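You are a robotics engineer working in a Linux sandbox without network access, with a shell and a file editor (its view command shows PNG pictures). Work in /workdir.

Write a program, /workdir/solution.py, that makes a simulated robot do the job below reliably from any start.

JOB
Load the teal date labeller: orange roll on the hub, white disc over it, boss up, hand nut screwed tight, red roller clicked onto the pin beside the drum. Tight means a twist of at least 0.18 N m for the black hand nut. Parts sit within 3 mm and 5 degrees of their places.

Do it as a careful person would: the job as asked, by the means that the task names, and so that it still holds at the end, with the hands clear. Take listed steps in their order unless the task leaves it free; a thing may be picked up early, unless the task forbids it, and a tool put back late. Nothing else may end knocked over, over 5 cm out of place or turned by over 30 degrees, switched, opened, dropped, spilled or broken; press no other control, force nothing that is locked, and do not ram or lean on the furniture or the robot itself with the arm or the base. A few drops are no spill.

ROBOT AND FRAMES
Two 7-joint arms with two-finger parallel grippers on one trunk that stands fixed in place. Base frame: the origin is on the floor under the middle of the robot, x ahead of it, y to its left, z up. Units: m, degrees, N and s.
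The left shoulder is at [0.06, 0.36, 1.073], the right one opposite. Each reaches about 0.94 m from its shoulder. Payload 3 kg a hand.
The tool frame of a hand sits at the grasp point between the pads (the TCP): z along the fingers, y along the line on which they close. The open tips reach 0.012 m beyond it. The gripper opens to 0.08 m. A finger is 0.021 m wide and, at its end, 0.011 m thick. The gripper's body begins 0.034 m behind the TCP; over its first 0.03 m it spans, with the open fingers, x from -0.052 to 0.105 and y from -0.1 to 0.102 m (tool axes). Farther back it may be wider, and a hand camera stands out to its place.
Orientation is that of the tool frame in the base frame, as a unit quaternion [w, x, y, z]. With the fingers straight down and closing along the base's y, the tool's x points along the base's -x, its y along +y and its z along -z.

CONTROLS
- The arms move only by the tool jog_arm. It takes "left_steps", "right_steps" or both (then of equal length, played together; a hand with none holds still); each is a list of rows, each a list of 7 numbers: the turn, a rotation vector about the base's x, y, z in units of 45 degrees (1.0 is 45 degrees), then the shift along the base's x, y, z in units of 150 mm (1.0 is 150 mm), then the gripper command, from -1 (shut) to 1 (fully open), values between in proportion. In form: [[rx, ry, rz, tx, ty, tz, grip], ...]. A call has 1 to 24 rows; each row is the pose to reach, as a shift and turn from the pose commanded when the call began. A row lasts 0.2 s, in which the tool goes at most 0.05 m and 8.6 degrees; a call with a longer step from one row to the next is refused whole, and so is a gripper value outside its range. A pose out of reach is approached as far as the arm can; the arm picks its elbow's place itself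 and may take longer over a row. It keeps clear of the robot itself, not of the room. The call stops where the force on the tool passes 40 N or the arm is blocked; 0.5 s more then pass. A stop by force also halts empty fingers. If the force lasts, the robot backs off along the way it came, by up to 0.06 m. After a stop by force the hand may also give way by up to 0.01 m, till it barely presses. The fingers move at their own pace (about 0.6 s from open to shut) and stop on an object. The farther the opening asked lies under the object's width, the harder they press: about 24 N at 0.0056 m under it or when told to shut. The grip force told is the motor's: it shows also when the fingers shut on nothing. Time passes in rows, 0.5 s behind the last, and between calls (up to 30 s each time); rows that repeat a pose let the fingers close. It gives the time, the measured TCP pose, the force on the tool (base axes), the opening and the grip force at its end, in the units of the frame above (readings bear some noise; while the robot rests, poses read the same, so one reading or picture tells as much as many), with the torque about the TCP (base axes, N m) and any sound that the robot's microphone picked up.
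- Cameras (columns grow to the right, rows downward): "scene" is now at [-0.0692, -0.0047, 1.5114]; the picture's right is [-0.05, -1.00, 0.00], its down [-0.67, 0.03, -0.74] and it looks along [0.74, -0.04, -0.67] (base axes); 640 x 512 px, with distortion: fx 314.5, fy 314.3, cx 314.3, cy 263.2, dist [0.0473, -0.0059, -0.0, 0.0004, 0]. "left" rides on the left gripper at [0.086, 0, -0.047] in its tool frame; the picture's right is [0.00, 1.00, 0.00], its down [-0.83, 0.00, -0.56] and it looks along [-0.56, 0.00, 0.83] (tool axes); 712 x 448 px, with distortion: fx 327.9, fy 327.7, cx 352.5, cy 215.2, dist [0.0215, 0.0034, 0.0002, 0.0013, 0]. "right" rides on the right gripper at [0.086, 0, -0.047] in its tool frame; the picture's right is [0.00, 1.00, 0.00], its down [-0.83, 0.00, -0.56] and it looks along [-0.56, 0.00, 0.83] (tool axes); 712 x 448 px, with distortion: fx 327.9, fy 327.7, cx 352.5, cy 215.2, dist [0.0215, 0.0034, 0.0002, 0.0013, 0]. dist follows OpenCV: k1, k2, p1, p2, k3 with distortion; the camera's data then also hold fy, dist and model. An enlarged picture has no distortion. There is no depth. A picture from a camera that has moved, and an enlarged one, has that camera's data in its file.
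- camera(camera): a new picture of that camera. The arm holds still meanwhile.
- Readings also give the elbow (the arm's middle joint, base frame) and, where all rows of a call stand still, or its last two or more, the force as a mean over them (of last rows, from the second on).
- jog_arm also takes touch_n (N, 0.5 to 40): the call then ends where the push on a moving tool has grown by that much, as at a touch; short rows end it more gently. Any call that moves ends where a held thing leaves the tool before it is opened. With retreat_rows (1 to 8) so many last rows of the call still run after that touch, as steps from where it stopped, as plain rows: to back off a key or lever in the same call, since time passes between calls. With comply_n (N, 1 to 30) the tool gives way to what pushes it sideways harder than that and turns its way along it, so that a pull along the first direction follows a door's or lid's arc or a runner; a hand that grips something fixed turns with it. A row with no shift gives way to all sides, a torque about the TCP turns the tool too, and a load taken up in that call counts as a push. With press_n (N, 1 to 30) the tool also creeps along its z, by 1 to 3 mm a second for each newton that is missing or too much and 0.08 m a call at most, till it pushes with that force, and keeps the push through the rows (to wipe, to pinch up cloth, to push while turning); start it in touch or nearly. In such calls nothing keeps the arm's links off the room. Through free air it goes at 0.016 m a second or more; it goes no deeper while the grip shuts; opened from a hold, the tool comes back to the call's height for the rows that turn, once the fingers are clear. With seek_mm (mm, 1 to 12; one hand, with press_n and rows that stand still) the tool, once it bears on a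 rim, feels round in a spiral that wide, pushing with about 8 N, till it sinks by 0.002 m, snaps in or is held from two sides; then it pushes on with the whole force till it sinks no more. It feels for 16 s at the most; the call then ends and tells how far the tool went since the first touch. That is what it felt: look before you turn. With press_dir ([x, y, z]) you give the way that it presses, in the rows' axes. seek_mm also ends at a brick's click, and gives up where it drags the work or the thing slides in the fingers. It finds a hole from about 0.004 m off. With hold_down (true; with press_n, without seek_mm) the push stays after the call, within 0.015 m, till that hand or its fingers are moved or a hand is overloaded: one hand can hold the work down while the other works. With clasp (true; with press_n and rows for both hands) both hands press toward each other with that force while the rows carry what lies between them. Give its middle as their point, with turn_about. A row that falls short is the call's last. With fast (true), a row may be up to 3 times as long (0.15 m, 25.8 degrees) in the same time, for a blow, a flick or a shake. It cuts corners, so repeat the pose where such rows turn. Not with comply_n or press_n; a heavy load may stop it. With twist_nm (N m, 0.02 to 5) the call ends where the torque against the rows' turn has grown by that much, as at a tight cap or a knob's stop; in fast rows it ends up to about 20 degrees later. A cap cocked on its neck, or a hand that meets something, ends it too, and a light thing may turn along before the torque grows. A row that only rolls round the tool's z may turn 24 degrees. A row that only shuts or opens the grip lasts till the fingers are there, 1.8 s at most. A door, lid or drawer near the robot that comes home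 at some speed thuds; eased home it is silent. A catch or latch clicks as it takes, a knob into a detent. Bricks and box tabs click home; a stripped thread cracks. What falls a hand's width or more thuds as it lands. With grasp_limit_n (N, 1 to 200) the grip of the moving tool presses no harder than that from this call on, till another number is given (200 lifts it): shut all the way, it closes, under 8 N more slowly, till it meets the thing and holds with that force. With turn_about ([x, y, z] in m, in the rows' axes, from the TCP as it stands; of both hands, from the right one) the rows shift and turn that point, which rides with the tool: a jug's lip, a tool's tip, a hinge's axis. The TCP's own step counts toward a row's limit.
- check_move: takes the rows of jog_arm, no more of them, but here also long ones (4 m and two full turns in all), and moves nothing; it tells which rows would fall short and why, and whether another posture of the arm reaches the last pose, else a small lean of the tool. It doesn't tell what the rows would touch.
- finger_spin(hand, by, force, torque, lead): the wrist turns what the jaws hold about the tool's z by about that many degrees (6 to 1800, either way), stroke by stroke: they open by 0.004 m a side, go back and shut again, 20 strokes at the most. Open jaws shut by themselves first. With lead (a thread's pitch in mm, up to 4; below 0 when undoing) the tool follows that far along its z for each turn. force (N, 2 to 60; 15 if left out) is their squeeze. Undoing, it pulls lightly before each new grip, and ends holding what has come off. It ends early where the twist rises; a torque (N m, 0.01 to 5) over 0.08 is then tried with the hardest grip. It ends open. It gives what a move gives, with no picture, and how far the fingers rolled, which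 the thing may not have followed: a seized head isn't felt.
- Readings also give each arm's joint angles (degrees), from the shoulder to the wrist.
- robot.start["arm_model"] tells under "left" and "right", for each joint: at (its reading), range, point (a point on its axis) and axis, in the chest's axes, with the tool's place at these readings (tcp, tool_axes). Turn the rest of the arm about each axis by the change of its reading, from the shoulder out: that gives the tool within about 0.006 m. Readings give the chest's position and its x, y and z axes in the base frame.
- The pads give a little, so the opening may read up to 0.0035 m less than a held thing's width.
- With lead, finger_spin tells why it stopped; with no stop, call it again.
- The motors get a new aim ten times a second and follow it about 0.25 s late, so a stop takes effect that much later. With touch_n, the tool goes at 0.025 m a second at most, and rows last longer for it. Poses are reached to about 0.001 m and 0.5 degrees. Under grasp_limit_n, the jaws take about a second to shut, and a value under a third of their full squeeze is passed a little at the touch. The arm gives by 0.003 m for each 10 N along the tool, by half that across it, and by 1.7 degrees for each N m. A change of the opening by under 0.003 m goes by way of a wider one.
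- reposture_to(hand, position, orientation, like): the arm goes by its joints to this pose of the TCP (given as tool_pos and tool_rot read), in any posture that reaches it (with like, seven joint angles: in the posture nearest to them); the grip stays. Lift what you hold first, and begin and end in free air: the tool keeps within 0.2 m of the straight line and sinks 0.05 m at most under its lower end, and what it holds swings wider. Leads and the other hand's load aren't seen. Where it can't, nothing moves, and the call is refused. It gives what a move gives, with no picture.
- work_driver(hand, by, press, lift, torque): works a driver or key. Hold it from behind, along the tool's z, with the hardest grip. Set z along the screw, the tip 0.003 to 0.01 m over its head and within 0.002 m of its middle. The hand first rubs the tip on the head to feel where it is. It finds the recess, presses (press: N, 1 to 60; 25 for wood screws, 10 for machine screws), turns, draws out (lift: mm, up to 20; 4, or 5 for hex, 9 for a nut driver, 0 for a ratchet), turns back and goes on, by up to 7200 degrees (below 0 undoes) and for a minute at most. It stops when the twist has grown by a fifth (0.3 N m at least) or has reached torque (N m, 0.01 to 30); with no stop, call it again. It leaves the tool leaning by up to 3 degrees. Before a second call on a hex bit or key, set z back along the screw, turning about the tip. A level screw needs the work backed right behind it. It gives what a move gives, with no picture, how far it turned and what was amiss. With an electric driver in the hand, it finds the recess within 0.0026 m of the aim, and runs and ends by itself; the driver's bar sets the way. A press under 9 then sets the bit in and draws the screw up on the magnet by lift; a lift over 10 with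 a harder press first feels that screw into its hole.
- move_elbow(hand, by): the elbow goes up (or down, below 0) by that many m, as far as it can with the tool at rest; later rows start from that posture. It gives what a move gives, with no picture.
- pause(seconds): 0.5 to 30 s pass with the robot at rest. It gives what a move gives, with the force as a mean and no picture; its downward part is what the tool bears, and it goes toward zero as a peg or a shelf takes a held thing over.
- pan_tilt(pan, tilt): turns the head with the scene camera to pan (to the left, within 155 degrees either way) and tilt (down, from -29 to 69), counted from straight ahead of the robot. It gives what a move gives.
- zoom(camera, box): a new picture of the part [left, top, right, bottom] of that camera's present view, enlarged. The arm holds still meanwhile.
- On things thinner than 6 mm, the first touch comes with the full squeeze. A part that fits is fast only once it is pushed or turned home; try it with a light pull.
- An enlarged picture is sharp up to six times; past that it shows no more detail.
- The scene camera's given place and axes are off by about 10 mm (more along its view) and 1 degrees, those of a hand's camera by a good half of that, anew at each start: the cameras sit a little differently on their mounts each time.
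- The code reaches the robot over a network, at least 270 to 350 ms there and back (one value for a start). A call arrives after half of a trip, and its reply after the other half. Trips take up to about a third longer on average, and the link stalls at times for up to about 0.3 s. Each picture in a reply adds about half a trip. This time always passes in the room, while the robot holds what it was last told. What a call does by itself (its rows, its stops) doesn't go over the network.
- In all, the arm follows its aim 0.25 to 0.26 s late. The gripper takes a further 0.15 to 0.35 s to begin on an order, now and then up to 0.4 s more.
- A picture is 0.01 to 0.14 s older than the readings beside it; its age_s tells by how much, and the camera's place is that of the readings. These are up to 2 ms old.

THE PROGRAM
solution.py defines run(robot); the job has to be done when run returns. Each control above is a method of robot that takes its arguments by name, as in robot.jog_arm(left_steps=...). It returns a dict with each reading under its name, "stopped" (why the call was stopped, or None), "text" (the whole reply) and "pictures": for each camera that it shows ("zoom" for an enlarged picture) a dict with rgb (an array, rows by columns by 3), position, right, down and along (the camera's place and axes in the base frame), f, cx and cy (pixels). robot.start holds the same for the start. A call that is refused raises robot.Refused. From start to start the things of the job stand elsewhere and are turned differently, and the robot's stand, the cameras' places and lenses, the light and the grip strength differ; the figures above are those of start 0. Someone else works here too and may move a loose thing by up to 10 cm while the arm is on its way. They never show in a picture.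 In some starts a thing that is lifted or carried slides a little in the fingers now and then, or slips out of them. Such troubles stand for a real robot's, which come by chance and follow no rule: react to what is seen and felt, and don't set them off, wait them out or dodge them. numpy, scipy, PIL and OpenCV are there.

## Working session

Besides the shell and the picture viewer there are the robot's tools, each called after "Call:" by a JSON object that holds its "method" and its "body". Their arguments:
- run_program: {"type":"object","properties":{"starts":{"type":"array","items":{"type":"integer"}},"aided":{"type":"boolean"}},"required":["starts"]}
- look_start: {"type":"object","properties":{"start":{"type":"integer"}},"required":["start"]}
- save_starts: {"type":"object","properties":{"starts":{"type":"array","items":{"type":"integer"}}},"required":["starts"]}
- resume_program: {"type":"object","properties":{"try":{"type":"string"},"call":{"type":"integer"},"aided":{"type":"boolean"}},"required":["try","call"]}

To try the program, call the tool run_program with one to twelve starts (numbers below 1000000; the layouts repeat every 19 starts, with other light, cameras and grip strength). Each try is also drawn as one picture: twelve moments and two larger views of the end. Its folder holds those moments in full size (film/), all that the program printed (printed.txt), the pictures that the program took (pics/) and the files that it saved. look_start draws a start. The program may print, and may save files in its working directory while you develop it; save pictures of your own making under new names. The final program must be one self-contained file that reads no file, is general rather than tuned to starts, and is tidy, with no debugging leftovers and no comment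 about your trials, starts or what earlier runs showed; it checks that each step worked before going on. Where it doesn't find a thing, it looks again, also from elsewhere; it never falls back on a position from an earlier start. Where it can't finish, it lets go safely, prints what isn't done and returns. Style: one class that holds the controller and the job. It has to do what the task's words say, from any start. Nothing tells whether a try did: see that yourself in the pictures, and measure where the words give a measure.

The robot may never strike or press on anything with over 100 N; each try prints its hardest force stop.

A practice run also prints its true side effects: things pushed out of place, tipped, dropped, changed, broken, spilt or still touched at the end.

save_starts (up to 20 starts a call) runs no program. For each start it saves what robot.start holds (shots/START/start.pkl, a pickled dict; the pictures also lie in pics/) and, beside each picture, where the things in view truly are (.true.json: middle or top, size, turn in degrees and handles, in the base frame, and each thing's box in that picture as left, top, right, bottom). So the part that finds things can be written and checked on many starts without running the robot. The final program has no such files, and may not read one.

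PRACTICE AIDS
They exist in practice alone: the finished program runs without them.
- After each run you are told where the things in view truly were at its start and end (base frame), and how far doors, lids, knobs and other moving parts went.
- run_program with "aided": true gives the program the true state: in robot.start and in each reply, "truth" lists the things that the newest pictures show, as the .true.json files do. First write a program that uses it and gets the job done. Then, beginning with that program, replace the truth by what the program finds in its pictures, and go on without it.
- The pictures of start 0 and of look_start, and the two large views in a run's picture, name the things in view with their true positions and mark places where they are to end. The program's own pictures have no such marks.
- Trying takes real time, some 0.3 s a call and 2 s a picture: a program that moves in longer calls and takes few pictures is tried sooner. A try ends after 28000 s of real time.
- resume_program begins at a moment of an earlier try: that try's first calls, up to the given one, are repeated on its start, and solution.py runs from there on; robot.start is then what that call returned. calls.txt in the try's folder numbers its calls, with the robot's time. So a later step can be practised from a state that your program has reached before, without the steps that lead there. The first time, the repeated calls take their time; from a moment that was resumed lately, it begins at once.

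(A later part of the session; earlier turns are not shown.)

```bash
cd /workdir && wc -l src/main.py && sed -n 1,420p src/main.py
```

```text
1174 src/main.py
"""Load the date labeller: label roll, guide disc, hand nut, ink roller.

Things are measured by fitting their outlines to the hand cameras' pictures.
Poses are 4 x 4 matrices in the base frame; lengths are in m, angles in degrees.
"""
import itertools
from types import SimpleNamespace as Record

import cv2
import numpy as np
from numpy.linalg import inv, norm
from scipy.spatial import ConvexHull
from scipy.spatial.transform import Rotation


def posed(origin, rotation):
    pose = np.eye(4)
    pose[:3, :3], pose[:3, 3] = rotation.as_matrix(), origin
    return pose


def frame(x=0.0, y=0.0, z=0.0, rx=0.0, ry=0.0, rz=0.0):
    """The pose with that origin and that rotation vector."""
    return posed((x, y, z), Rotation.from_rotvec([rx, ry, rz], degrees=True))


def apply(pose, points):
    return np.asarray(points) @ pose[:3, :3].T + pose[:3, 3]


def turn(start, end):
    """The rotation vector that takes one pose's axes to the other's."""
    return Rotation.from_matrix(end[:3, :3] @ start[:3, :3].T).as_rotvec(degrees=True)


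def slant(pose, upright=np.eye(4)):
    """The angle between the z axes of two poses."""
    return np.degrees(np.arccos(np.clip(pose[:3, 2] @ upright[:3, 2], -1, 1)))


def heading(tool):
    """The turn of a hand about the vertical; 0 where its fingers close along the base's y."""
    return np.degrees(np.arctan2(-tool[0, 1], tool[1, 1]))


def raised(pose, lift):
    return frame(z=lift) @ pose


def swung(pose, angle):
    """The pose turned about the vertical through its origin."""
    return frame(*pose[:3, 3], rz=angle) @ frame(*-pose[:3, 3]) @ pose


def grid(*axes):
    return np.stack(np.meshgrid(*axes), -1).reshape(-1, len(axes)).astype(float)


def skin(low, high, step=0.006):
    """Points all over the faces of a box."""
    points = grid(*(np.linspace(a, b, int(np.ceil((b - a) / step)) + 1) for a, b in zip(low, high)))
    return points[(np.isclose(points, low) | np.isclose(points, high)).any(1)]


def lathe(profile, x=0.0, y=0.0, sides=48):
    """Points on a turned body, from its (radius, height) pairs in mm."""
    angle = np.arange(sides) * 2 * np.pi / sides
    return np.vstack([np.c_[x + r * np.cos(angle), y + r * np.sin(angle), np.full(sides, z)]
                      for r, z in profile]) / 1000


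def peg(radius, foot, top, edge):
    """The profile of a cylinder whose top edge is rounded."""
    return [(radius, foot)] + [(radius - edge + edge * np.cos(a), top - edge + edge * np.sin(a))
                               for a in np.linspace(0, np.pi / 2, 4)]


def solid(points, contrast=None):
    """A convex piece. Its outline is measured where it has a colour contrast."""
    planes = np.unique(ConvexHull(points).equations.round(6), axis=0)
    return Record(points=points, contrast=contrast, planes=planes, facing=0)


def ring(radius, height, facing, contrast):
    """A circular edge on a face that looks up (1) or down (-1)."""
    return Record(points=lathe([(radius, height)]), contrast=contrast, planes=None, facing=facing)


# Weights on red, green and blue that rise from a thing's surroundings to the thing.
TEAL = np.array([-1.0, 0.7, 0.3])
ORANGE = np.array([1.0, 0.0, -1.0])
RED = np.array([1.0, -0.5, -0.5])
BLUE = np.array([-0.5, -0.5, 1.0])
DARK = np.full(3, -1 / 3)
POST = 0.2 * DARK - TEAL
ANY = np.zeros(3)  # white on white: any change of colour counts

PLATE_PROFILE = [(0, 2.05), (3, 3.3)] + peg(4.2, 6.25, 23.85, 4.2)
MODELS = {
    'labeller': [
        solid(np.vstack([lathe(PLATE_PROFILE, x, y, 16) for x, y in grid([-90.5, 90.5], [-50.55, 50.55])]), TEAL),
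        solid(lathe(peg(12.4, 24, 46, 2.8), -45, 0), POST),
        solid(lathe([(4.03, 46), (4.03, 71.5), (3.08, 74)], -45, 0, 24), POST),
        solid(lathe(peg(14.15, 24, 45.2, 2), 60, 4), POST),
        solid(lathe(peg(4, 24, 48.4, 3.1), 20, -36, 24), POST),
        solid(lathe(peg(3, 24, 44.4, 3), 36, 22, 24), POST),
        solid(grid([63, 93], [-39.5, -36.5], [24, 49]) / 1000)],
    'crate': [solid(grid([-0.2, 0.2], [-0.15, 0.15], [0, 0.17]))],
    'crate walls': [solid(grid([-0.189, 0.189], [-0.15, 0.15], [0, 0.17]), BLUE)],
    'roll': [solid(lathe([(28, 0), (28, 22)]), ORANGE), ring(14.2, 22, 1, DARK), ring(14.2, 0, -1, DARK)],
    'disc': [solid(lathe([(31, 0), (31, 4)]), ANY), solid(lathe([(13, 4), (13, 16)])),
             ring(31, 4, 1, ANY), ring(13, 16, 1, ANY), ring(4.3, 16, 1, DARK),
             ring(31, 0, -1, ANY), ring(4.3, 0, -1, DARK)],
    'nut': [solid(lathe([(16, 5.2), (16, 17)], sides=8), DARK), solid(lathe([(8, 0), (8, 5.2)]), DARK),
            ring(4.25, 17, 1, DARK)],
    'roller': [solid(lathe([(9, 0), (9, 22)]), RED + 0.15 * DARK), solid(lathe([(9.4, 22), (9.4, 25.6)]), RED),
               solid(lathe(peg(6.9, 25.6, 40, 2)), RED)],
}
POINTS = {name: np.vstack([piece.points for piece in pieces]) for name, pieces in MODELS.items()}
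BOUNDS = {name: (points.min(0), points.max(0)) for name, points in POINTS.items()}
# width: where the fingers hold it; grasp: height of the grasp point over its foot; gap: opening to come in with;
# seat: where its foot ends in the labeller's frame; tip: height of the post it goes over;
# spot: colour, radius and height of the patch by which it stands out.
PARTS = {
    'roll': Record(width=0.056, height=0.022, grasp=0.020, gap=0.078, seat=(-0.045, 0, 0.024), tip=0.074,
                   spot=(ORANGE, 0.025, 0.015)),
    'disc': Record(width=0.026, height=0.016, grasp=0.018, gap=0.046, seat=(-0.045, 0, 0.046), tip=0.074,
                   spot=(DARK, 0.004, 0.016)),
    'nut': Record(width=0.032, height=0.017, grasp=0.015, gap=0.052, seat=(-0.045, 0, 0.062), tip=0.074,
                  spot=(DARK, 0.016, 0.010)),
    'roller': Record(width=0.014, height=0.040, grasp=0.039, gap=0.036, seat=(0.036, 0.022, 0.024), tip=0.0444,
                     spot=(RED, 0.010, 0.025)),
}
THREAD_RUN = 0.008  # how far the nut is screwed down from where it first rests on the stud
THREAD_PITCH = 0.00125
TIGHT = 0.18  # N m

SHOULDERS = {'left': np.array([0.06, 0.36, 1.073]), 'right': np.array([0.06, -0.36, 1.073])}
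DOWN = frame(ry=180)
PARKED = {'left': frame(0.40, 0.40, 1.2) @ DOWN, 'right': frame(0.40, -0.37, 1.2) @ DOWN}
TIPS = 0.012  # how far the fingers reach beyond the grasp point
FINGER = skin((-0.0105, 0, -0.034), (0.0105, 0.011, TIPS), 0.005)
FINGER[:, 1] *= np.interp(FINGER[:, 2], (-0.034, TIPS), (2.5, 1))  # it thickens toward its root
HAND_BODY = np.vstack([
    skin((-0.02, -0.101, -0.05), (0.02, 0.101, -0.034)),
    skin((-0.024, -0.102, -0.10), (0.024, 0.102, -0.05), 0.01),
    skin((-0.032, -0.102, -0.15), (0.032, 0.102, -0.10), 0.015),
    skin((-0.052, -0.018, -0.09), (-0.024, 0.018, -0.042), 0.008),
    skin((0.024, -0.007, -0.10), (0.09, 0.007, -0.062), 0.008),  # the camera's stalk
    apply(frame(0.086, 0, -0.047, ry=-34), skin((-0.013, -0.013, -0.024), (0.013, 0.013, 0.001))),  # the camera
    lathe([(47 if z > -165 else 55, z) for z in range(-260, -99, 16)], sides=24)])  # the wrist
TWISTS = {'left': np.arange(-140, 101, 5), 'right': np.arange(-100, 141, 5)}  # headings off the arm's direction
LEANS = (0, 7, -7, 14, 21, 28, -21, -35, -48)  # outward; any more, and the hand meets the table
BENCH = 0.85  # the usual height of a work bench: a first guess, measured in the survey
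OVERVIEW = 0.22  # height over the table at which a hand clears everything
LOW_THINGS = 0.02  # height of what else may lie on the table
CARRY = 0.03  # height over the table at which parts are carried
LOOK = 0.05  # how far over its goal a hand stops to look
HOVER = 0.014  # how far over the tip of its post a part is brought at first
SURE = 0.6  # share of an outline that must lie on edges for the thing to count as seen
TRIES = 10
CELL = 0.002
GROUND = np.dstack(np.meshgrid(np.arange(0.2, 1.1, CELL), np.arange(-0.6, 0.6, CELL), [0.0]))  # the map's cells


class LabellerJob:
    """Controls the robot and does the job."""

    def __init__(self, robot):
        self.robot = robot
        self.tools, self.gaps = {}, {}  # each hand's pose and the opening of its fingers
        self.note(robot.start)
        self.opening = {hand: 0.08 for hand in SHOULDERS}  # as last ordered
        self.mounts = {hand: [] for hand in SHOULDERS}  # each picture's given camera pose, in the tool's frame
        self.corrections = {hand: np.eye(4) for hand in SHOULDERS}  # the true camera in the given one's frame
        self.table = BENCH
        self.poses = {}  # the things whose places are known, but for the one that is held
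        self.fitted = []  # the parts that are on the labeller
        self.load = None  # the held part: its name, the hand, and its pose in the tool's frame
        self.upset = {}  # the parts that may lie any way up, and where each left the fingers
        self.tried = []  # the poses in which a hand has gone for a part
        self.bare = np.zeros(GROUND.shape[:2], np.uint8)  # the cells in which the table has been seen bare

    # ------------------------------------------------------------------ the job

    def run(self):
        steps = [('survey the table', self.survey),
                 ('put the roll on the hub', lambda: self.mount('roll')),
                 ('put the disc over the roll', lambda: self.mount('disc')),
                 ('put the nut on the stud', lambda: self.mount('nut')),
                 ('screw the nut tight', self.tighten),
                 ('click the roller onto its pin', lambda: self.mount('roller'))]
        while steps and self.attempt(*steps[0]):
            steps.pop(0)
        self.attempt('clear the hands', self.withdraw)
        print('Not done: ' + '; '.join(title for title, _ in steps) if steps else 'The labeller is loaded.')

    def attempt(self, title, step):
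        """Try a step until it has worked; tell whether it has."""
        for _ in range(TRIES):
            try:
                step()
                print(f'Done: {title}.')
                return True
            except (RuntimeError, ValueError, self.robot.Refused) as trouble:
                print(f'Trying to {title}: {trouble}.')
        return False

    def survey(self):
        """Measure the labeller, the table's height, both hand cameras' mounts and the crate."""
        self.poses.clear()
        self.withdraw()
        scene = self.find_from_head()
        guess = self.footprint(scene, TEAL, 0.024)
        hands = sorted(SHOULDERS, key=lambda hand: norm(guess[:3, 3] - SHOULDERS[hand]))
        views = self.view_labeller(hands[0], guess)
        self.calibrate(views, table_play=0.02)
        self.map_crate(scene, guess, views)
        self.feel_table_height(hands[0])
        self.calibrate(views, table_play=0)
        self.calibrate(self.view_labeller(hands[1], self.poses['labeller']), table_play=0)

    def mount(self, name):
        """Bring a part to its post and see that it sits there.

        A part that cannot be taken there in one go is first set down in a handier way.
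        """
        for _ in range(6):
            if self.load:
                self.set_down()
            self.search(name)
            if name == 'roller' or not self.seated(name, self.poses[name]):
                plan = self.plan(name)
                self.pick(name, plan.hand, plan.tool)
                if not plan.direct:
                    continue
                self.insert()
            self.fitted.append(name)
            return
        raise RuntimeError(f'the {name} cannot be got hold of in the right way')

    def withdraw(self):
        """Put down what is held and take both hands away."""
        if self.load:
            self.set_down()
        for hand in SHOULDERS:
            self.park(hand)

    # ------------------------------------------------------------------ handling parts

    def seat(self, name, loose=False):
        """Where a part belongs; loose: where it first comes to rest, which for the nut is on top of the thread."""
        return self.poses['labeller'] @ frame(*PARTS[name].seat) @ frame(z=THREAD_RUN * (loose and name == 'nut'))

    def entry(self, name):
        """How far over its resting place a part's foot is level with the tip of its post."""
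        return self.table + PARTS[name].tip - self.seat(name, loose=True)[2, 3]

    def seated(self, name, pose, within=0.003):
        """Whether a part at this pose is down on its post."""
        offset = pose[:3, 3] - self.seat(name, loose=True)[:3, 3]
        return norm(offset[:2]) < within and offset[2] < 0.0022 and slant(pose) < 6

    def pick(self, name, hand, goal):
        """Take a part with the hand at about that pose, and lift it."""
        part, planned, expected = PARTS[name], goal, self.poses[name]
        self.tried.append(goal)
        self.travel(hand, raised(goal, LOOK), gap=part.gap)
        for arrived in (False, True):
            pose = self.track(self.look(hand), name, self.poses[name], 0.012 - 0.006 * arrived)
            if pose is None:
                self.rise(hand)
                raise RuntimeError(f'the {name} is no longer where it was')
            self.poses[name] = pose
            goal = frame(*pose[:3, 3] - expected[:3, 3]) @ planned
            if not arrived:
                self.settle(hand, raised(goal, 0.018), within=0.0015)
                self.move(hand, goal, touch_n=4)
        if self.tools[hand][2, 3] > goal[2, 3] + 0.003:
            self.rise(hand)
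            raise RuntimeError(f'the fingers met something beside the {name}')
        self.settle(hand, goal)
        if abs(self.set_gap(hand, 0) - part.width) > 0.005:
            self.release(hand, part.gap)
            raise RuntimeError(f'the fingers missed the {name}')
        self.load = Record(name=name, hand=hand, grip=self.squared(inv(self.tools[hand]) @ self.poses.pop(name)))
        if not self.move(hand, raised(goal, CARRY + pose[2, 3] - self.table), step=0.012, touch_n=10):
            self.let_go()
            raise RuntimeError(f'the {name} does not come up')

    def insert(self):
        """Carry the held part over its post, push it on, and let go once it is down."""
        name, hand = self.load.name, self.load.hand
        part = PARTS[name]
        for _ in range(4):
            clicked = self.push_on(name, hand, self.hover(name, hand))
            self.look_past_load()
            pose = self.tools[hand] @ self.load.grip
            if self.seated(name, pose, 0.008) and (name != 'roller' or clicked or self.holds_fast(hand)):
                break
            print(f'The {name} has not gone home; lifting it again.')
            if not self.move(hand, raised(self.tools[hand], self.table + part.tip + 0.012 - pose[2, 3]), touch_n=8):
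                break
        else:
            raise RuntimeError(f'the {name} does not go onto its post')
        self.let_go()
        view = self.look(hand)
        self.follow_labeller(view)
        pose = self.track(view, name, pose, 0.003)
        if pose is None or not self.seated(name, pose):
            raise RuntimeError(f'the {name} has not stayed in its place')
        self.poses[name] = pose

    def push_on(self, name, hand, goal):
        """Lower the held part and press it home, feeling for the hole if it stays on the post's tip.

        Tells whether it clicked.
        """
        heard = self.jog(hand, self.between(self.tools[hand], goal, 0.003), touch_n=4)['text']
        rows = 6 + int(np.clip((self.tools[hand][2, 3] - goal[2, 3]) / 0.002, 0, 18))
        heard += self.jog(hand, [self.tools[hand]] * rows, press_n=10, press_dir=[0, 0, -1], comply_n=2)['text']
        if self.tools[hand][2, 3] - goal[2, 3] > self.entry(name) - 0.0015:
            heard += self.jog(hand, [self.tools[hand]] * 2, press_n=10, press_dir=[0, 0, -1], seek_mm=3)['text']
        return 'snap' in heard

    def hover(self, name, hand):
        """Come down to just over the post, measuring it and the held part; gives the hand's pose at the seat."""
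        for _ in range(4):
            stance = self.stance_at_seat(name, hand, self.load.grip)
            if stance is None:
                break
            goal = stance.tool
            self.travel(hand, raised(goal, self.entry(name) + HOVER))
            for nearer in (0.007, 0.002, None):
                planned = goal
                if not self.look_past_load():
                    self.search('labeller', hand)
                    break
                goal = self.aim(self.seat(name, loose=True), self.load.grip, heading(goal))
                if norm(goal[:3, 3] - planned[:3, 3]) > 0.004 or slant(goal, planned) > 4:
                    break
                if nearer is None:
                    return goal
                self.move(hand, raised(goal, self.entry(name) + nearer), touch_n=4)
        raise RuntimeError(f'the {name} cannot be lined up with its post')

    def holds_fast(self, hand):
        """Whether the held part resists a light pull."""
        home = self.tools[hand]
        held = not self.move(hand, raised(home, 0.004), step=0.0005, touch_n=1.5)
        self.move(hand, home, touch_n=6)
        return held

    def set_down(self):
        """Put the held part on a bare piece of the table, as near to upright as the hand can."""
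        hand, goal = self.load.hand, self.bare_spot()
        self.travel(hand, raised(goal, CARRY))
        if self.move(hand, raised(goal, -0.02), step=0.005, touch_n=3):
            self.bare[norm(GROUND[..., :2] - goal[:2, 3], axis=-1) < 0.05] = 0
            self.rise(hand)
            raise RuntimeError('there is no table under the hand')
        self.let_go()

    def let_go(self):
        """Open the fingers on the held part and lift the hand off it."""
        load, self.load = self.load, None
        self.poses[load.name] = self.tools[load.hand] @ load.grip
        self.upset[load.name] = self.poses[load.name][:3, 3]
        self.release(load.hand, PARTS[load.name].gap)

    def release(self, hand, gap):
        self.set_gap(hand, min(gap, self.gaps[hand] + 0.012))
        self.rise(hand)

    def tighten(self):
        """Screw the nut down stroke by stroke until the twist is there, and see that it is down on the disc."""
        gap = PARTS['nut'].width + 0.012
        hand, grip, first, last = self.sweep(gap)
        self.travel(hand, raised(self.aim(self.seat('nut'), grip, first), LOOK), gap=gap)
        if not self.follow_labeller(self.look(hand)):
            self.search('labeller')
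            raise RuntimeError('the labeller is no longer where it was')
        start = raised(self.aim(self.seat('nut'), grip, first), 0.001)
        self.settle(hand, raised(start, 0.026))
        if not self.move(hand, start, touch_n=5):
            self.rise(hand)
            raise RuntimeError('the fingers met something beside the nut')
        twists = []
        for _ in range(int((THREAD_RUN / THREAD_PITCH + 2) * 360 / (first - last))):
            twists += self.stroke(hand, start, last, gap)
            if self.is_tight(twists):
                break
        self.rise(hand)
        view = self.look(hand)
        self.follow_labeller(view)
        pose = self.track(view, 'nut', self.seat('nut'), 0.003, height_play=0.004)
        if pose is None or pose[2, 3] > self.seat('nut')[2, 3] + 0.002:
            raise RuntimeError('the nut is not down on the disc')
        self.poses['nut'] = pose
        if not self.is_tight(twists):
            raise RuntimeError('the fingers slip before the twist is reached')

    def stroke(self, hand, start, last, gap):
        """Turn the nut clockwise up to the last heading: briskly while it runs free, then in small steps.

        Gives the twist felt after each of those steps.
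        """
        self.move(hand, start, spin=22)
        self.settle(hand, start)
        if abs(self.set_gap(hand, 0) - PARTS['nut'].width) > 0.004:
            self.release(hand, gap)
            raise RuntimeError('the nut is not between the fingers')
        here, twists = self.tools[hand], []
        angle = heading(here) - last
        if not self.move(hand, raised(swung(here, -angle), -THREAD_PITCH * angle / 360), spin=12, twist_nm=0.1):
            for _ in range(int((heading(self.tools[hand]) - last) / 4)):
                twists.append(self.jog(hand, [swung(self.tools[hand], -4)])[hand + '_wrist_torque'][2])
                if self.is_tight(twists):
                    break
        self.set_gap(hand, gap)
```

```bash
cd /workdir && sed -n 420,820p src/main.py
```

```text
        self.set_gap(hand, gap)
        return twists

    @staticmethod
    def is_tight(twists):
        """Whether the latest twists exceed the one asked for, by a margin that covers their noise."""
        return any(sum(twists[-count:]) / count > TIGHT + margin for count, margin in ((3, 0.07), (12, 0.025)))

    def feel_table_height(self, hand):
        """Touch the tip of the stud with a fingertip: the pictures leave the height a little open."""
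        tip = PARTS['nut'].tip
        for _ in range(3):
            stud = self.poses['labeller'] @ frame(*PARTS['nut'].seat[:2], tip)
            stance = self.stance(hand, self.aims(hand, stud, frame(y=0.0055, z=TIPS) @ DOWN), 0, 0.02, margin=-0.002)
            if stance is None:
                return
            self.travel(hand, raised(stance.tool, 0.02), gap=0)
            self.settle(hand, raised(stance.tool, 0.008))
            touched = not self.move(hand, raised(stance.tool, -0.006), step=0.001, touch_n=2)
            height = self.tools[hand][2, 3] - TIPS - tip
            self.rise(hand)
            self.set_gap(hand, 0.08)
            if touched and self.follow_labeller(self.look(hand)):
                self.table = height
                return
            self.search('labeller', hand)

    # ------------------------------------------------------------------ planning

    def plain_grip(self, name, lean=0):
        """An upright part's pose in the frame of a hand that holds it with that lean."""
        return inv(frame(z=PARTS[name].grasp - TIPS + self.dip(lean)) @ self.leaning(0, lean))

    @staticmethod
    def squared(grip):
        """How a part lies in the hand once the closing fingers have centred it and set it square to them."""
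        grip = frame(0, 0, 0, *np.cross([0, 1, 0], grip[:3, 2]) * np.degrees(grip[1, 2])) @ grip
        return frame(y=-grip[1, 3]) @ grip

    @staticmethod
    def upright_lean(grip):
        """The lean of the hand at which a part in this grip is upright."""
        return np.degrees(np.arctan2(-grip[0, 2], -grip[2, 2]))

    @staticmethod
    def leaning(yaw, lean):
        """The axes of a hand with that heading whose fingers lean outward by that angle."""
        return frame(rz=yaw) @ DOWN @ frame(ry=-lean)

    @staticmethod
    def dip(lean):
        """How far under the grasp point the lowest corner of a leaning finger is."""
        return TIPS * np.cos(np.radians(lean)) + 0.0105 * abs(np.sin(np.radians(lean)))

    @staticmethod
    def aim(place, grip, yaw):
        """The pose of a hand with that heading that has its part upright at the place."""
        return frame(*place[:3, 3], rz=yaw - heading(inv(grip))) @ inv(grip)

    @staticmethod
    def bearing(hand, point):
        """The direction from the hand's shoulder to a point."""
        x, y = (point - SHOULDERS[hand])[:2]
        return np.degrees(np.arctan2(y, x))

    @staticmethod
    def nearest_hand(point):
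        return min(SHOULDERS, key=lambda hand: norm(point - SHOULDERS[hand]))

    def headings(self, hand, point):
        """The headings that a hand can take at a point."""
        yaws = self.bearing(hand, point) + TWISTS[hand]
        return yaws[abs(yaws) < 170]

    def aims(self, hand, place, grip):
        """A hand's poses, at all its headings, in which its part is upright at the place."""
        return [self.aim(place, grip, yaw) for yaw in self.headings(hand, place[:3, 3])]

    def grasps(self, name, hand, lean, shift):
        """A hand's poses in which it can close on a loose part with that lean, shifted inward by that much."""
        pose, tools = self.poses[name], []
        for yaw in self.headings(hand, pose[:3, 3]):
            tool = self.leaning(yaw, lean)
            angle = slant(tool @ DOWN, pose)
            if abs(tool[:3, 1] @ pose[:3, 2]) < 0.1 and angle < max(slant(pose), abs(lean)) + 10:
                on_axis = apply(pose, [0, 0, PARTS[name].grasp - TIPS + self.dip(angle)])
                tool[:3, 3] = on_axis - shift * frame(rz=yaw)[:3, 0]
                tools.append(raised(tool, max(self.table + 0.0015 + self.dip(lean) - tool[2, 3], 0)))
        return tools

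    @staticmethod
    def spare_reach(hand, tool):
        """By how much the arm could still stretch at this pose."""
        wrist = apply(tool, [0, 0, -0.207]) - SHOULDERS[hand]
        along = wrist @ tool[:3, 2]
        return 0.719 - np.hypot(along, norm(wrist - along * tool[:3, 2]) - 0.088)

    def drawn_in(self, hand, tool, extra=0.0):
        """The pose moved toward the shoulder until it is in easy reach, and by extra more."""
        outward = frame(rz=self.bearing(hand, tool[:3, 3]))[:3, 0]
        for back in np.arange(0, 0.5, 0.005):
            if self.spare_reach(hand, frame(*-back * outward) @ tool) > 0.008:
                break
        return frame(*-(back + extra) * outward) @ tool

    def distance(self, points, ignore=()):
        """How near these points come to any known thing, up to 0.04 m."""
        least = 0.04
        for name in self.poses.keys() - ignore:
            near, (low, high) = apply(inv(self.poses[name]), points), BOUNDS[name]
            for axis in (2, 0, 1):
                near = near[(near[:, axis] > low[axis] - least) & (near[:, axis] < high[axis] + least)]
            for piece in MODELS[name] if len(near) else []:
                if piece.planes is not None:
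                    least = min(least, (piece.planes[:, :3] @ near.T + piece.planes[:, 3:]).max(0).min())
        return least

    def clearance(self, tool, gap, ignore=(), load=None):
        """How near a hand at this pose comes to things and, with its body, to the table.

        The fingers are guided by sight and touch, so their room counts double.
        """
        body, finger = apply(tool, HAND_BODY), FINGER + [0, gap / 2, 0]
        unknown = 1 - self.sample(self.bare, (body[None, :, :2] - GROUND[0, 0, :2]) / CELL)[0]
        return min(self.distance(body, ignore), (body[:, 2] - LOW_THINGS * unknown).min() - self.table,
                   2 * self.distance(apply(tool, np.vstack([finger, finger * [1, -1, 1]])), ignore),
                   self.distance(apply(tool @ load.grip, POINTS[load.name]), ignore) if load else np.inf)

    def stance(self, hand, tools, gap, lift, ignore=(), margin=0.002):
        """The best of these poses for a hand that comes down from lift above: that pose and its cost, or None."""
        options = []
        for tool in tools:
            spare = min(self.spare_reach(hand, raised(tool, z)) for z in (0, lift))
            if spare > 0.002:
                twist = heading(tool) - self.bearing(hand, tool[:3, 3])
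                failures = sum(norm(tool[:3, 3] - old[:3, 3]) < 0.008 and norm(turn(old, tool)) < 15 for old in self.tried)
                options.append(Record(tool=tool, cost=abs(twist) / 150 + max(0.03 - spare, 0) / 0.03 + 2 * failures))
        best = None
        for option in sorted(options, key=lambda option: option.cost):
            if best and best.cost < option.cost:
                break
            room = self.clearance(option.tool, gap, ignore)
            if room > margin:
                room = min(room, *(self.clearance(raised(option.tool, z), gap, ignore) for z in (lift / 2, lift)))
                option.cost += (max(0.014 - room, 0) / 0.007) ** 2
                if room > margin and (best is None or option.cost < best.cost):
                    best = option
        return best

    def stance_at_seat(self, name, hand, grip):
        """The best stance in which a hand can put a part on that it holds in this grip, or None."""
        tools = self.aims(hand, self.seat(name, loose=True), grip) if -22 < self.upright_lean(grip) < 30 else []
        return self.stance(hand, tools, PARTS[name].width + 0.012, self.entry(name) + HOVER, [name])

    def plan(self, name):
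        """The hand that takes a part, its pose for that, and whether it can put the part on directly."""
        pose, best = self.poses[name], Record(cost=np.inf)
        if name == 'disc' and slant(pose) > 70:
            raise RuntimeError('the disc lies with its boss down')
        for shift, lean, hand in itertools.product((0, 0.005, -0.005), LEANS, SHOULDERS):
            cost = abs(shift) / 0.005 + abs(lean) / 14
            take = cost < best.cost and self.stance(hand, self.grasps(name, hand, lean, shift), PARTS[name].gap, LOOK, [name])
            if take and cost + take.cost < best.cost:
                grip = self.squared(inv(take.tool) @ pose)
                put, needed = self.stance_at_seat(name, hand, grip), self.upright_lean(grip)
                tilt_left = abs(needed - np.clip(needed, min(LEANS), max(LEANS)))
                cost += take.cost + (put.cost + (needed / 18) ** 2 if put else 5 + tilt_left / 2)
                if cost < best.cost:
                    best = Record(hand=hand, tool=take.tool, direct=bool(put), cost=cost)
        if best.cost == np.inf:
            raise RuntimeError(f'no hand can get at the {name}')
        return best

    def sweep(self, gap):
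        """The hand and the grip for the nut, and the headings between which they can turn there freely."""
        seat = self.seat('nut')
        for lean in (0, 10, 20):
            grip, options = self.plain_grip('nut', lean), []
            for hand in SHOULDERS:
                tools = self.aims(hand, seat, grip)[::2]
                spare = [self.spare_reach(hand, raised(tool, 0.03)) for tool in tools]
                room = [min(self.clearance(raised(tool, z), gap, self.fitted) for z in (0, LOOK)) for tool in tools]
                for last, first in itertools.combinations(range(len(tools)), 2):
                    least_spare, least_room = min(spare[last:first + 1]), min(room[last:first + 1])
                    if 3 <= first - last <= 15 and least_spare > 0.002 and least_room > 0.006:
                        yaws = heading(tools[first]), heading(tools[last])
                        merit = (first - last + min(least_spare, 0.06) / 0.01 + min(least_room, 0.014) / 0.002
                                 - abs(np.mean(yaws) - self.bearing(hand, seat[:3, 3])) / 50)
                        options.append((merit, hand, yaws))
            if options:
                _, hand, (first, last) = max(options)
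                return hand, grip, first, last
        raise RuntimeError('no hand has room to turn the nut')

    def bare_spot(self):
        """The pose in which the hand sets its part down, if possible where it is easy to take again."""
        name, hand, gap = self.load.name, self.load.hand, PARTS[self.load.name].gap
        taker = self.nearest_hand(self.seat(name)[:3, 3])
        room = cv2.distanceTransform(self.bare, cv2.DIST_L2, 3) * CELL
        places = GROUND[::12, ::12][room[::12, ::12] > 0.035] + [0, 0, self.table]
        places = [frame(*place) for place in places[np.argsort(norm(places - self.tools[hand][:3, 3], axis=1))]
                  if self.distance(place + lathe([(r, 10) for r in range(4, 41, 6)])) > 0.003]
        needed = self.upright_lean(self.load.grip)
        utmost = np.clip(needed, min(LEANS), max(LEANS))
        for (lean, choosy), place in itertools.product(((utmost, True), (utmost, False), (0, False)), places):
            points = apply(self.leaning(0, lean) @ self.load.grip, POINTS[name])
            foot = frame(*points.mean(0)[:2], min(points[:, 2].min(), -self.dip(lean)))
            tools = self.aims(hand, place, inv(self.leaning(0, lean)) @ foot)
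            if choosy and abs(needed - lean) > 20:  # it will still lie over, and be taken with the opposite lean
                again = [raised(place, 0.017) @ self.leaning(heading(tool), min(LEANS) + max(LEANS) - lean) for tool in tools]
                tools = [tool for tool, take in zip(tools, again) if self.stance(hand, [take], gap, LOOK)]
            elif choosy:
                take = self.stance(taker, self.aims(taker, place, self.plain_grip(name)), gap, LOOK)
                tools = tools if take and take.cost < 1 else []
            stance = self.stance(hand, tools, gap, LOOK)
            if stance:
                return stance.tool
        raise RuntimeError(f'there is no free place for the {name}')

    # ------------------------------------------------------------------ moving

    def note(self, reply):
        for hand in SHOULDERS:
            self.tools[hand] = posed(reply[hand + '_tool_pos'], Rotation.from_quat(np.roll(reply[hand + '_tool_rot'], -1)))
            self.gaps[hand] = reply[hand + '_finger_gap']

    @staticmethod
    def between(start, end, step, spin=7.5):
        """Poses along the straight way, with the wrist turning through headings it can take."""
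        swing = heading(end) - heading(start)
        tilt = turn(frame(rz=swing) @ start, end)
        spin = spin if norm(tilt) + slant(start, DOWN) < 3 else 7.5
        count = int(np.ceil(max(norm(end[:3, 3] - start[:3, 3]) / step, (abs(swing) + norm(tilt)) / spin, 1)))
        poses = []
        for share in np.arange(1, count + 1) / count:
            pose = frame(rz=swing * (share - 1)) @ frame(0, 0, 0, *tilt * share) @ frame(rz=swing) @ start
            pose[:3, 3] = start[:3, 3] + share * (end[:3, 3] - start[:3, 3])
            poses.append(pose)
        return poses

    def jog(self, hand, poses, **options):
        """One call of jog_arm through these poses. Raises if the held part is lost on the way."""
        here = self.tools[hand]
        rows = [[*turn(here, pose) / 45, *(pose[:3, 3] - here[:3, 3]) / 0.15, self.opening[hand] / 0.04 - 1]
                for pose in poses]
        reply = self.robot.jog_arm(**{hand + '_steps': np.array(rows).tolist()}, **options)
        self.note(reply)
        if self.load and self.load.hand == hand and self.gaps[hand] < PARTS[self.load.name].width - 0.006:
            name = self.load.name
            self.let_go()
            del self.poses[name]
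            raise RuntimeError(f'the {name} slipped out of the fingers')
        return reply

    def move(self, hand, goal, step=0.04, spin=7.5, **options):
        """Go straight to a pose; False if the hand was stopped on the way."""
        for _ in range(8):
            poses = self.between(self.tools[hand], goal, step, spin)
            if self.jog(hand, poses[:22], **options)['stopped']:
                return False
            if len(poses) <= 22:
                break
        return True

    def settle(self, hand, goal, within=0.001):
        """Go to a pose nearby and work off the play of the joints."""
        for _ in range(5):
            here = self.tools[hand]
            if norm(here[:3, 3] - goal[:3, 3]) < within and norm(turn(here, goal)) < 0.8:
                return
            if not self.move(hand, goal, step=0.012):
                raise RuntimeError('the hand was stopped')
        if norm(self.tools[hand][:3, 3] - goal[:3, 3]) > 0.003:
            raise RuntimeError('the hand does not get to its place')

    def set_gap(self, hand, gap):
        """Open or shut the fingers; gives the opening that they reach."""
        self.opening[hand] = gap
        return self.jog(hand, [self.tools[hand]] * 2)[hand + '_finger_gap']

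    def rise(self, hand):
        self.move(hand, raised(self.tools[hand], LOOK), step=0.015)

    def park(self, hand):
        if norm(self.tools[hand][:3, 3] - PARKED[hand][:3, 3]) > 0.02:
            self.follow_route(hand, PARKED[hand])

    def travel(self, hand, goal, gap=None):
        """Bring one hand to a pose in free air, the other one being out of the way."""
        for other in SHOULDERS:
            if other != hand:
                self.park(other)
        if gap is not None and gap != self.opening[hand]:
            self.set_gap(hand, gap)
        if self.load and self.load.hand == hand:
            self.carry_low(hand, goal)
        self.follow_route(hand, goal)

    def carry_low(self, hand, goal):
        """Take the load toward a pose without lifting it, for as long as the way is free."""
        start = self.tools[hand]
        way = list(itertools.takewhile(
            lambda pose: self.spare_reach(hand, pose) > 0.008 and self.clearance(pose, self.gaps[hand], load=self.load) > 0.025,
            self.between(start, frame(*goal[:2, 3] - start[:2, 3]) @ start, 0.01)))
        if len(way) > 1 and not self.move(hand, way[-1], step=0.02):
            raise RuntimeError('the hand was stopped on its way')

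    def follow_route(self, hand, goal):
        """Take the lowest way to a pose on which the hand and its load keep clear of everything."""
        start, gap = self.tools[hand], self.gaps[hand]
        load = self.load if self.load and self.load.hand == hand else None
        wanted = min(0.015 if load else 0.03, *(self.clearance(end, gap, load=load) - 0.001 for end in (start, goal)))
        routes = []
        for height, back in itertools.product((0.0, 0.125, 0.15, OVERVIEW), (0.0, 0.04, 0.08)):
            level = max(self.table + height, min(max(start[2, 3], goal[2, 3]), self.table + OVERVIEW))
            route = [self.drawn_in(hand, raised(end, max(level - end[2, 3], 0)), back) for end in (start, goal)] + [goal]
            room = min(self.clearance(pose, gap, load=load)
                       for a, b in zip([start] + route, route) for pose in self.between(a, b, 0.015))
            routes.append((room, route))
            if room >= wanted:
                break
        room, route = max(routes, key=lambda option: option[0])
        if room < min(wanted, 0.003):
            raise RuntimeError('there is no clear way for the hand')
        for pose in route:
            if len(self.between(self.tools[hand], pose, 0.004, 1.5)) > 1:
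                if not self.move(hand, pose, step=0.02 if load else 0.04):
                    raise RuntimeError('the hand was stopped on its way')

    # ------------------------------------------------------------------ looking

    def look(self, camera):
        """A new picture of a camera's whole view, free of distortion.

        A hand's pose is taken from its camera's, which is steadier than the arm's readings.
        """
        rows, columns = self.robot.start['pictures'][camera]['rgb'].shape[:2]
        shot = self.robot.zoom(camera=camera, box=[0, 0, columns, rows])['pictures']['zoom']
        given = posed(shot['position'], Rotation.from_matrix(np.c_[shot['right'], shot['down'], shot['along']]))
        if camera == 'scene':
            return self.as_view(shot, given)
        self.mounts[camera].append(inv(self.tools[camera]) @ given)
        mount = np.mean(self.mounts[camera], axis=0)
        self.tools[camera] = given @ inv(posed(mount[:3, 3], Rotation.from_matrix(mount[:3, :3])))
        return self.as_view(shot, given @ self.corrections[camera], camera, self.gaps[camera], self.tools[camera])

    def look_from_above(self, hand, point, twist=0, lean=0, back=0.12, aside=0.0):
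        """A view of a point on the table from a height at which the hand clears everything."""
        tool = (frame(*point[:2], self.table + OVERVIEW, rz=self.bearing(hand, point) + twist)
                @ frame(-back, -aside) @ self.leaning(0, lean))
        self.travel(hand, self.drawn_in(hand, tool), gap=None if self.load else 0.08)
        return self.look(hand)

    def find_from_head(self):
        """A view of the head camera that shows the labeller."""
        pan, tilt = self.robot.start['head pan, tilt']
        for turn_by in (0, -25, 25, -50, 50):
            if turn_by:
                self.robot.pan_tilt(pan=pan + turn_by, tilt=tilt)
            view = self.look('scene')
            if self.footprint(view, TEAL, 0.024) is not None:
                return view
        raise RuntimeError('the labeller is not to be seen')

    def view_labeller(self, hand, guess):
        """Views of the labeller from all sides, each with the pose that it suggests."""
        views = []
        for twist, lean, back, aside in ((0, 0, 0.10, 0), (-70, 0, 0.02, 0.06), (0, 22, 0.19, 0.06),
                                         (70, 0, 0.02, -0.06), (0, -18, 0.03, -0.06)):
            view = self.look_from_above(hand, guess[:3, 3], twist, lean, back, aside)
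            view.labeller = self.sight_labeller(view, (0.01, 0.01, 0.015, 1, 1, 5))
            if view.labeller is not None:
                guess = view.labeller
                views.append(view)
        if len(views) < 3:
            raise RuntimeError(f'the {hand} camera does not see the labeller well')
        return views

    def calibrate(self, views, table_play):
        """Find the labeller's pose and the camera's mount that explain all these views."""
        x, y = np.mean([view.labeller[:2, 3] for view in views], axis=0)
        before = views[0].camera
        pose, share = self.fit(views, 'labeller', frame(x, y, self.table, rz=heading(views[-1].labeller)),
                               (0.02, 0.02, table_play, 0, 0, 5, 0.01, 0.01, 0.015, 1.5, 1.5, 1.5),
                               (0.018, 0.012, 0.008, 0.004, 0.002, 0.0012))
        if share < 0.7:
            raise RuntimeError('the views of the labeller do not agree')
        self.poses['labeller'], self.table = pose, pose[2, 3]
        self.corrections[views[0].hand] = self.corrections[views[0].hand] @ inv(before) @ views[0].camera

    def map_crate(self, scene, labeller_seen, views):
        """Place the crate, which the hands must keep clear of, from the head's view and then from a hand's."""
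        pose = self.footprint(scene, BLUE, 0.17)
        if pose is not None:
            pose = frame(*self.poses['labeller'][:3, 3] - labeller_seen[:3, 3]) @ pose
            pose[2, 3] = self.table
            fits = [self.fit(views, 'crate walls', pose @ frame(rz=quarter), (0.02, 0.02, 0, 0, 0, 4),
                             (0.05, 0.03, 0.015, 0.008, 0.004)) for quarter in (0, 90)]
            self.poses['crate'] = max(fits, key=lambda fit: fit[1])[0]

    def search(self, name, only_hand=None):
```

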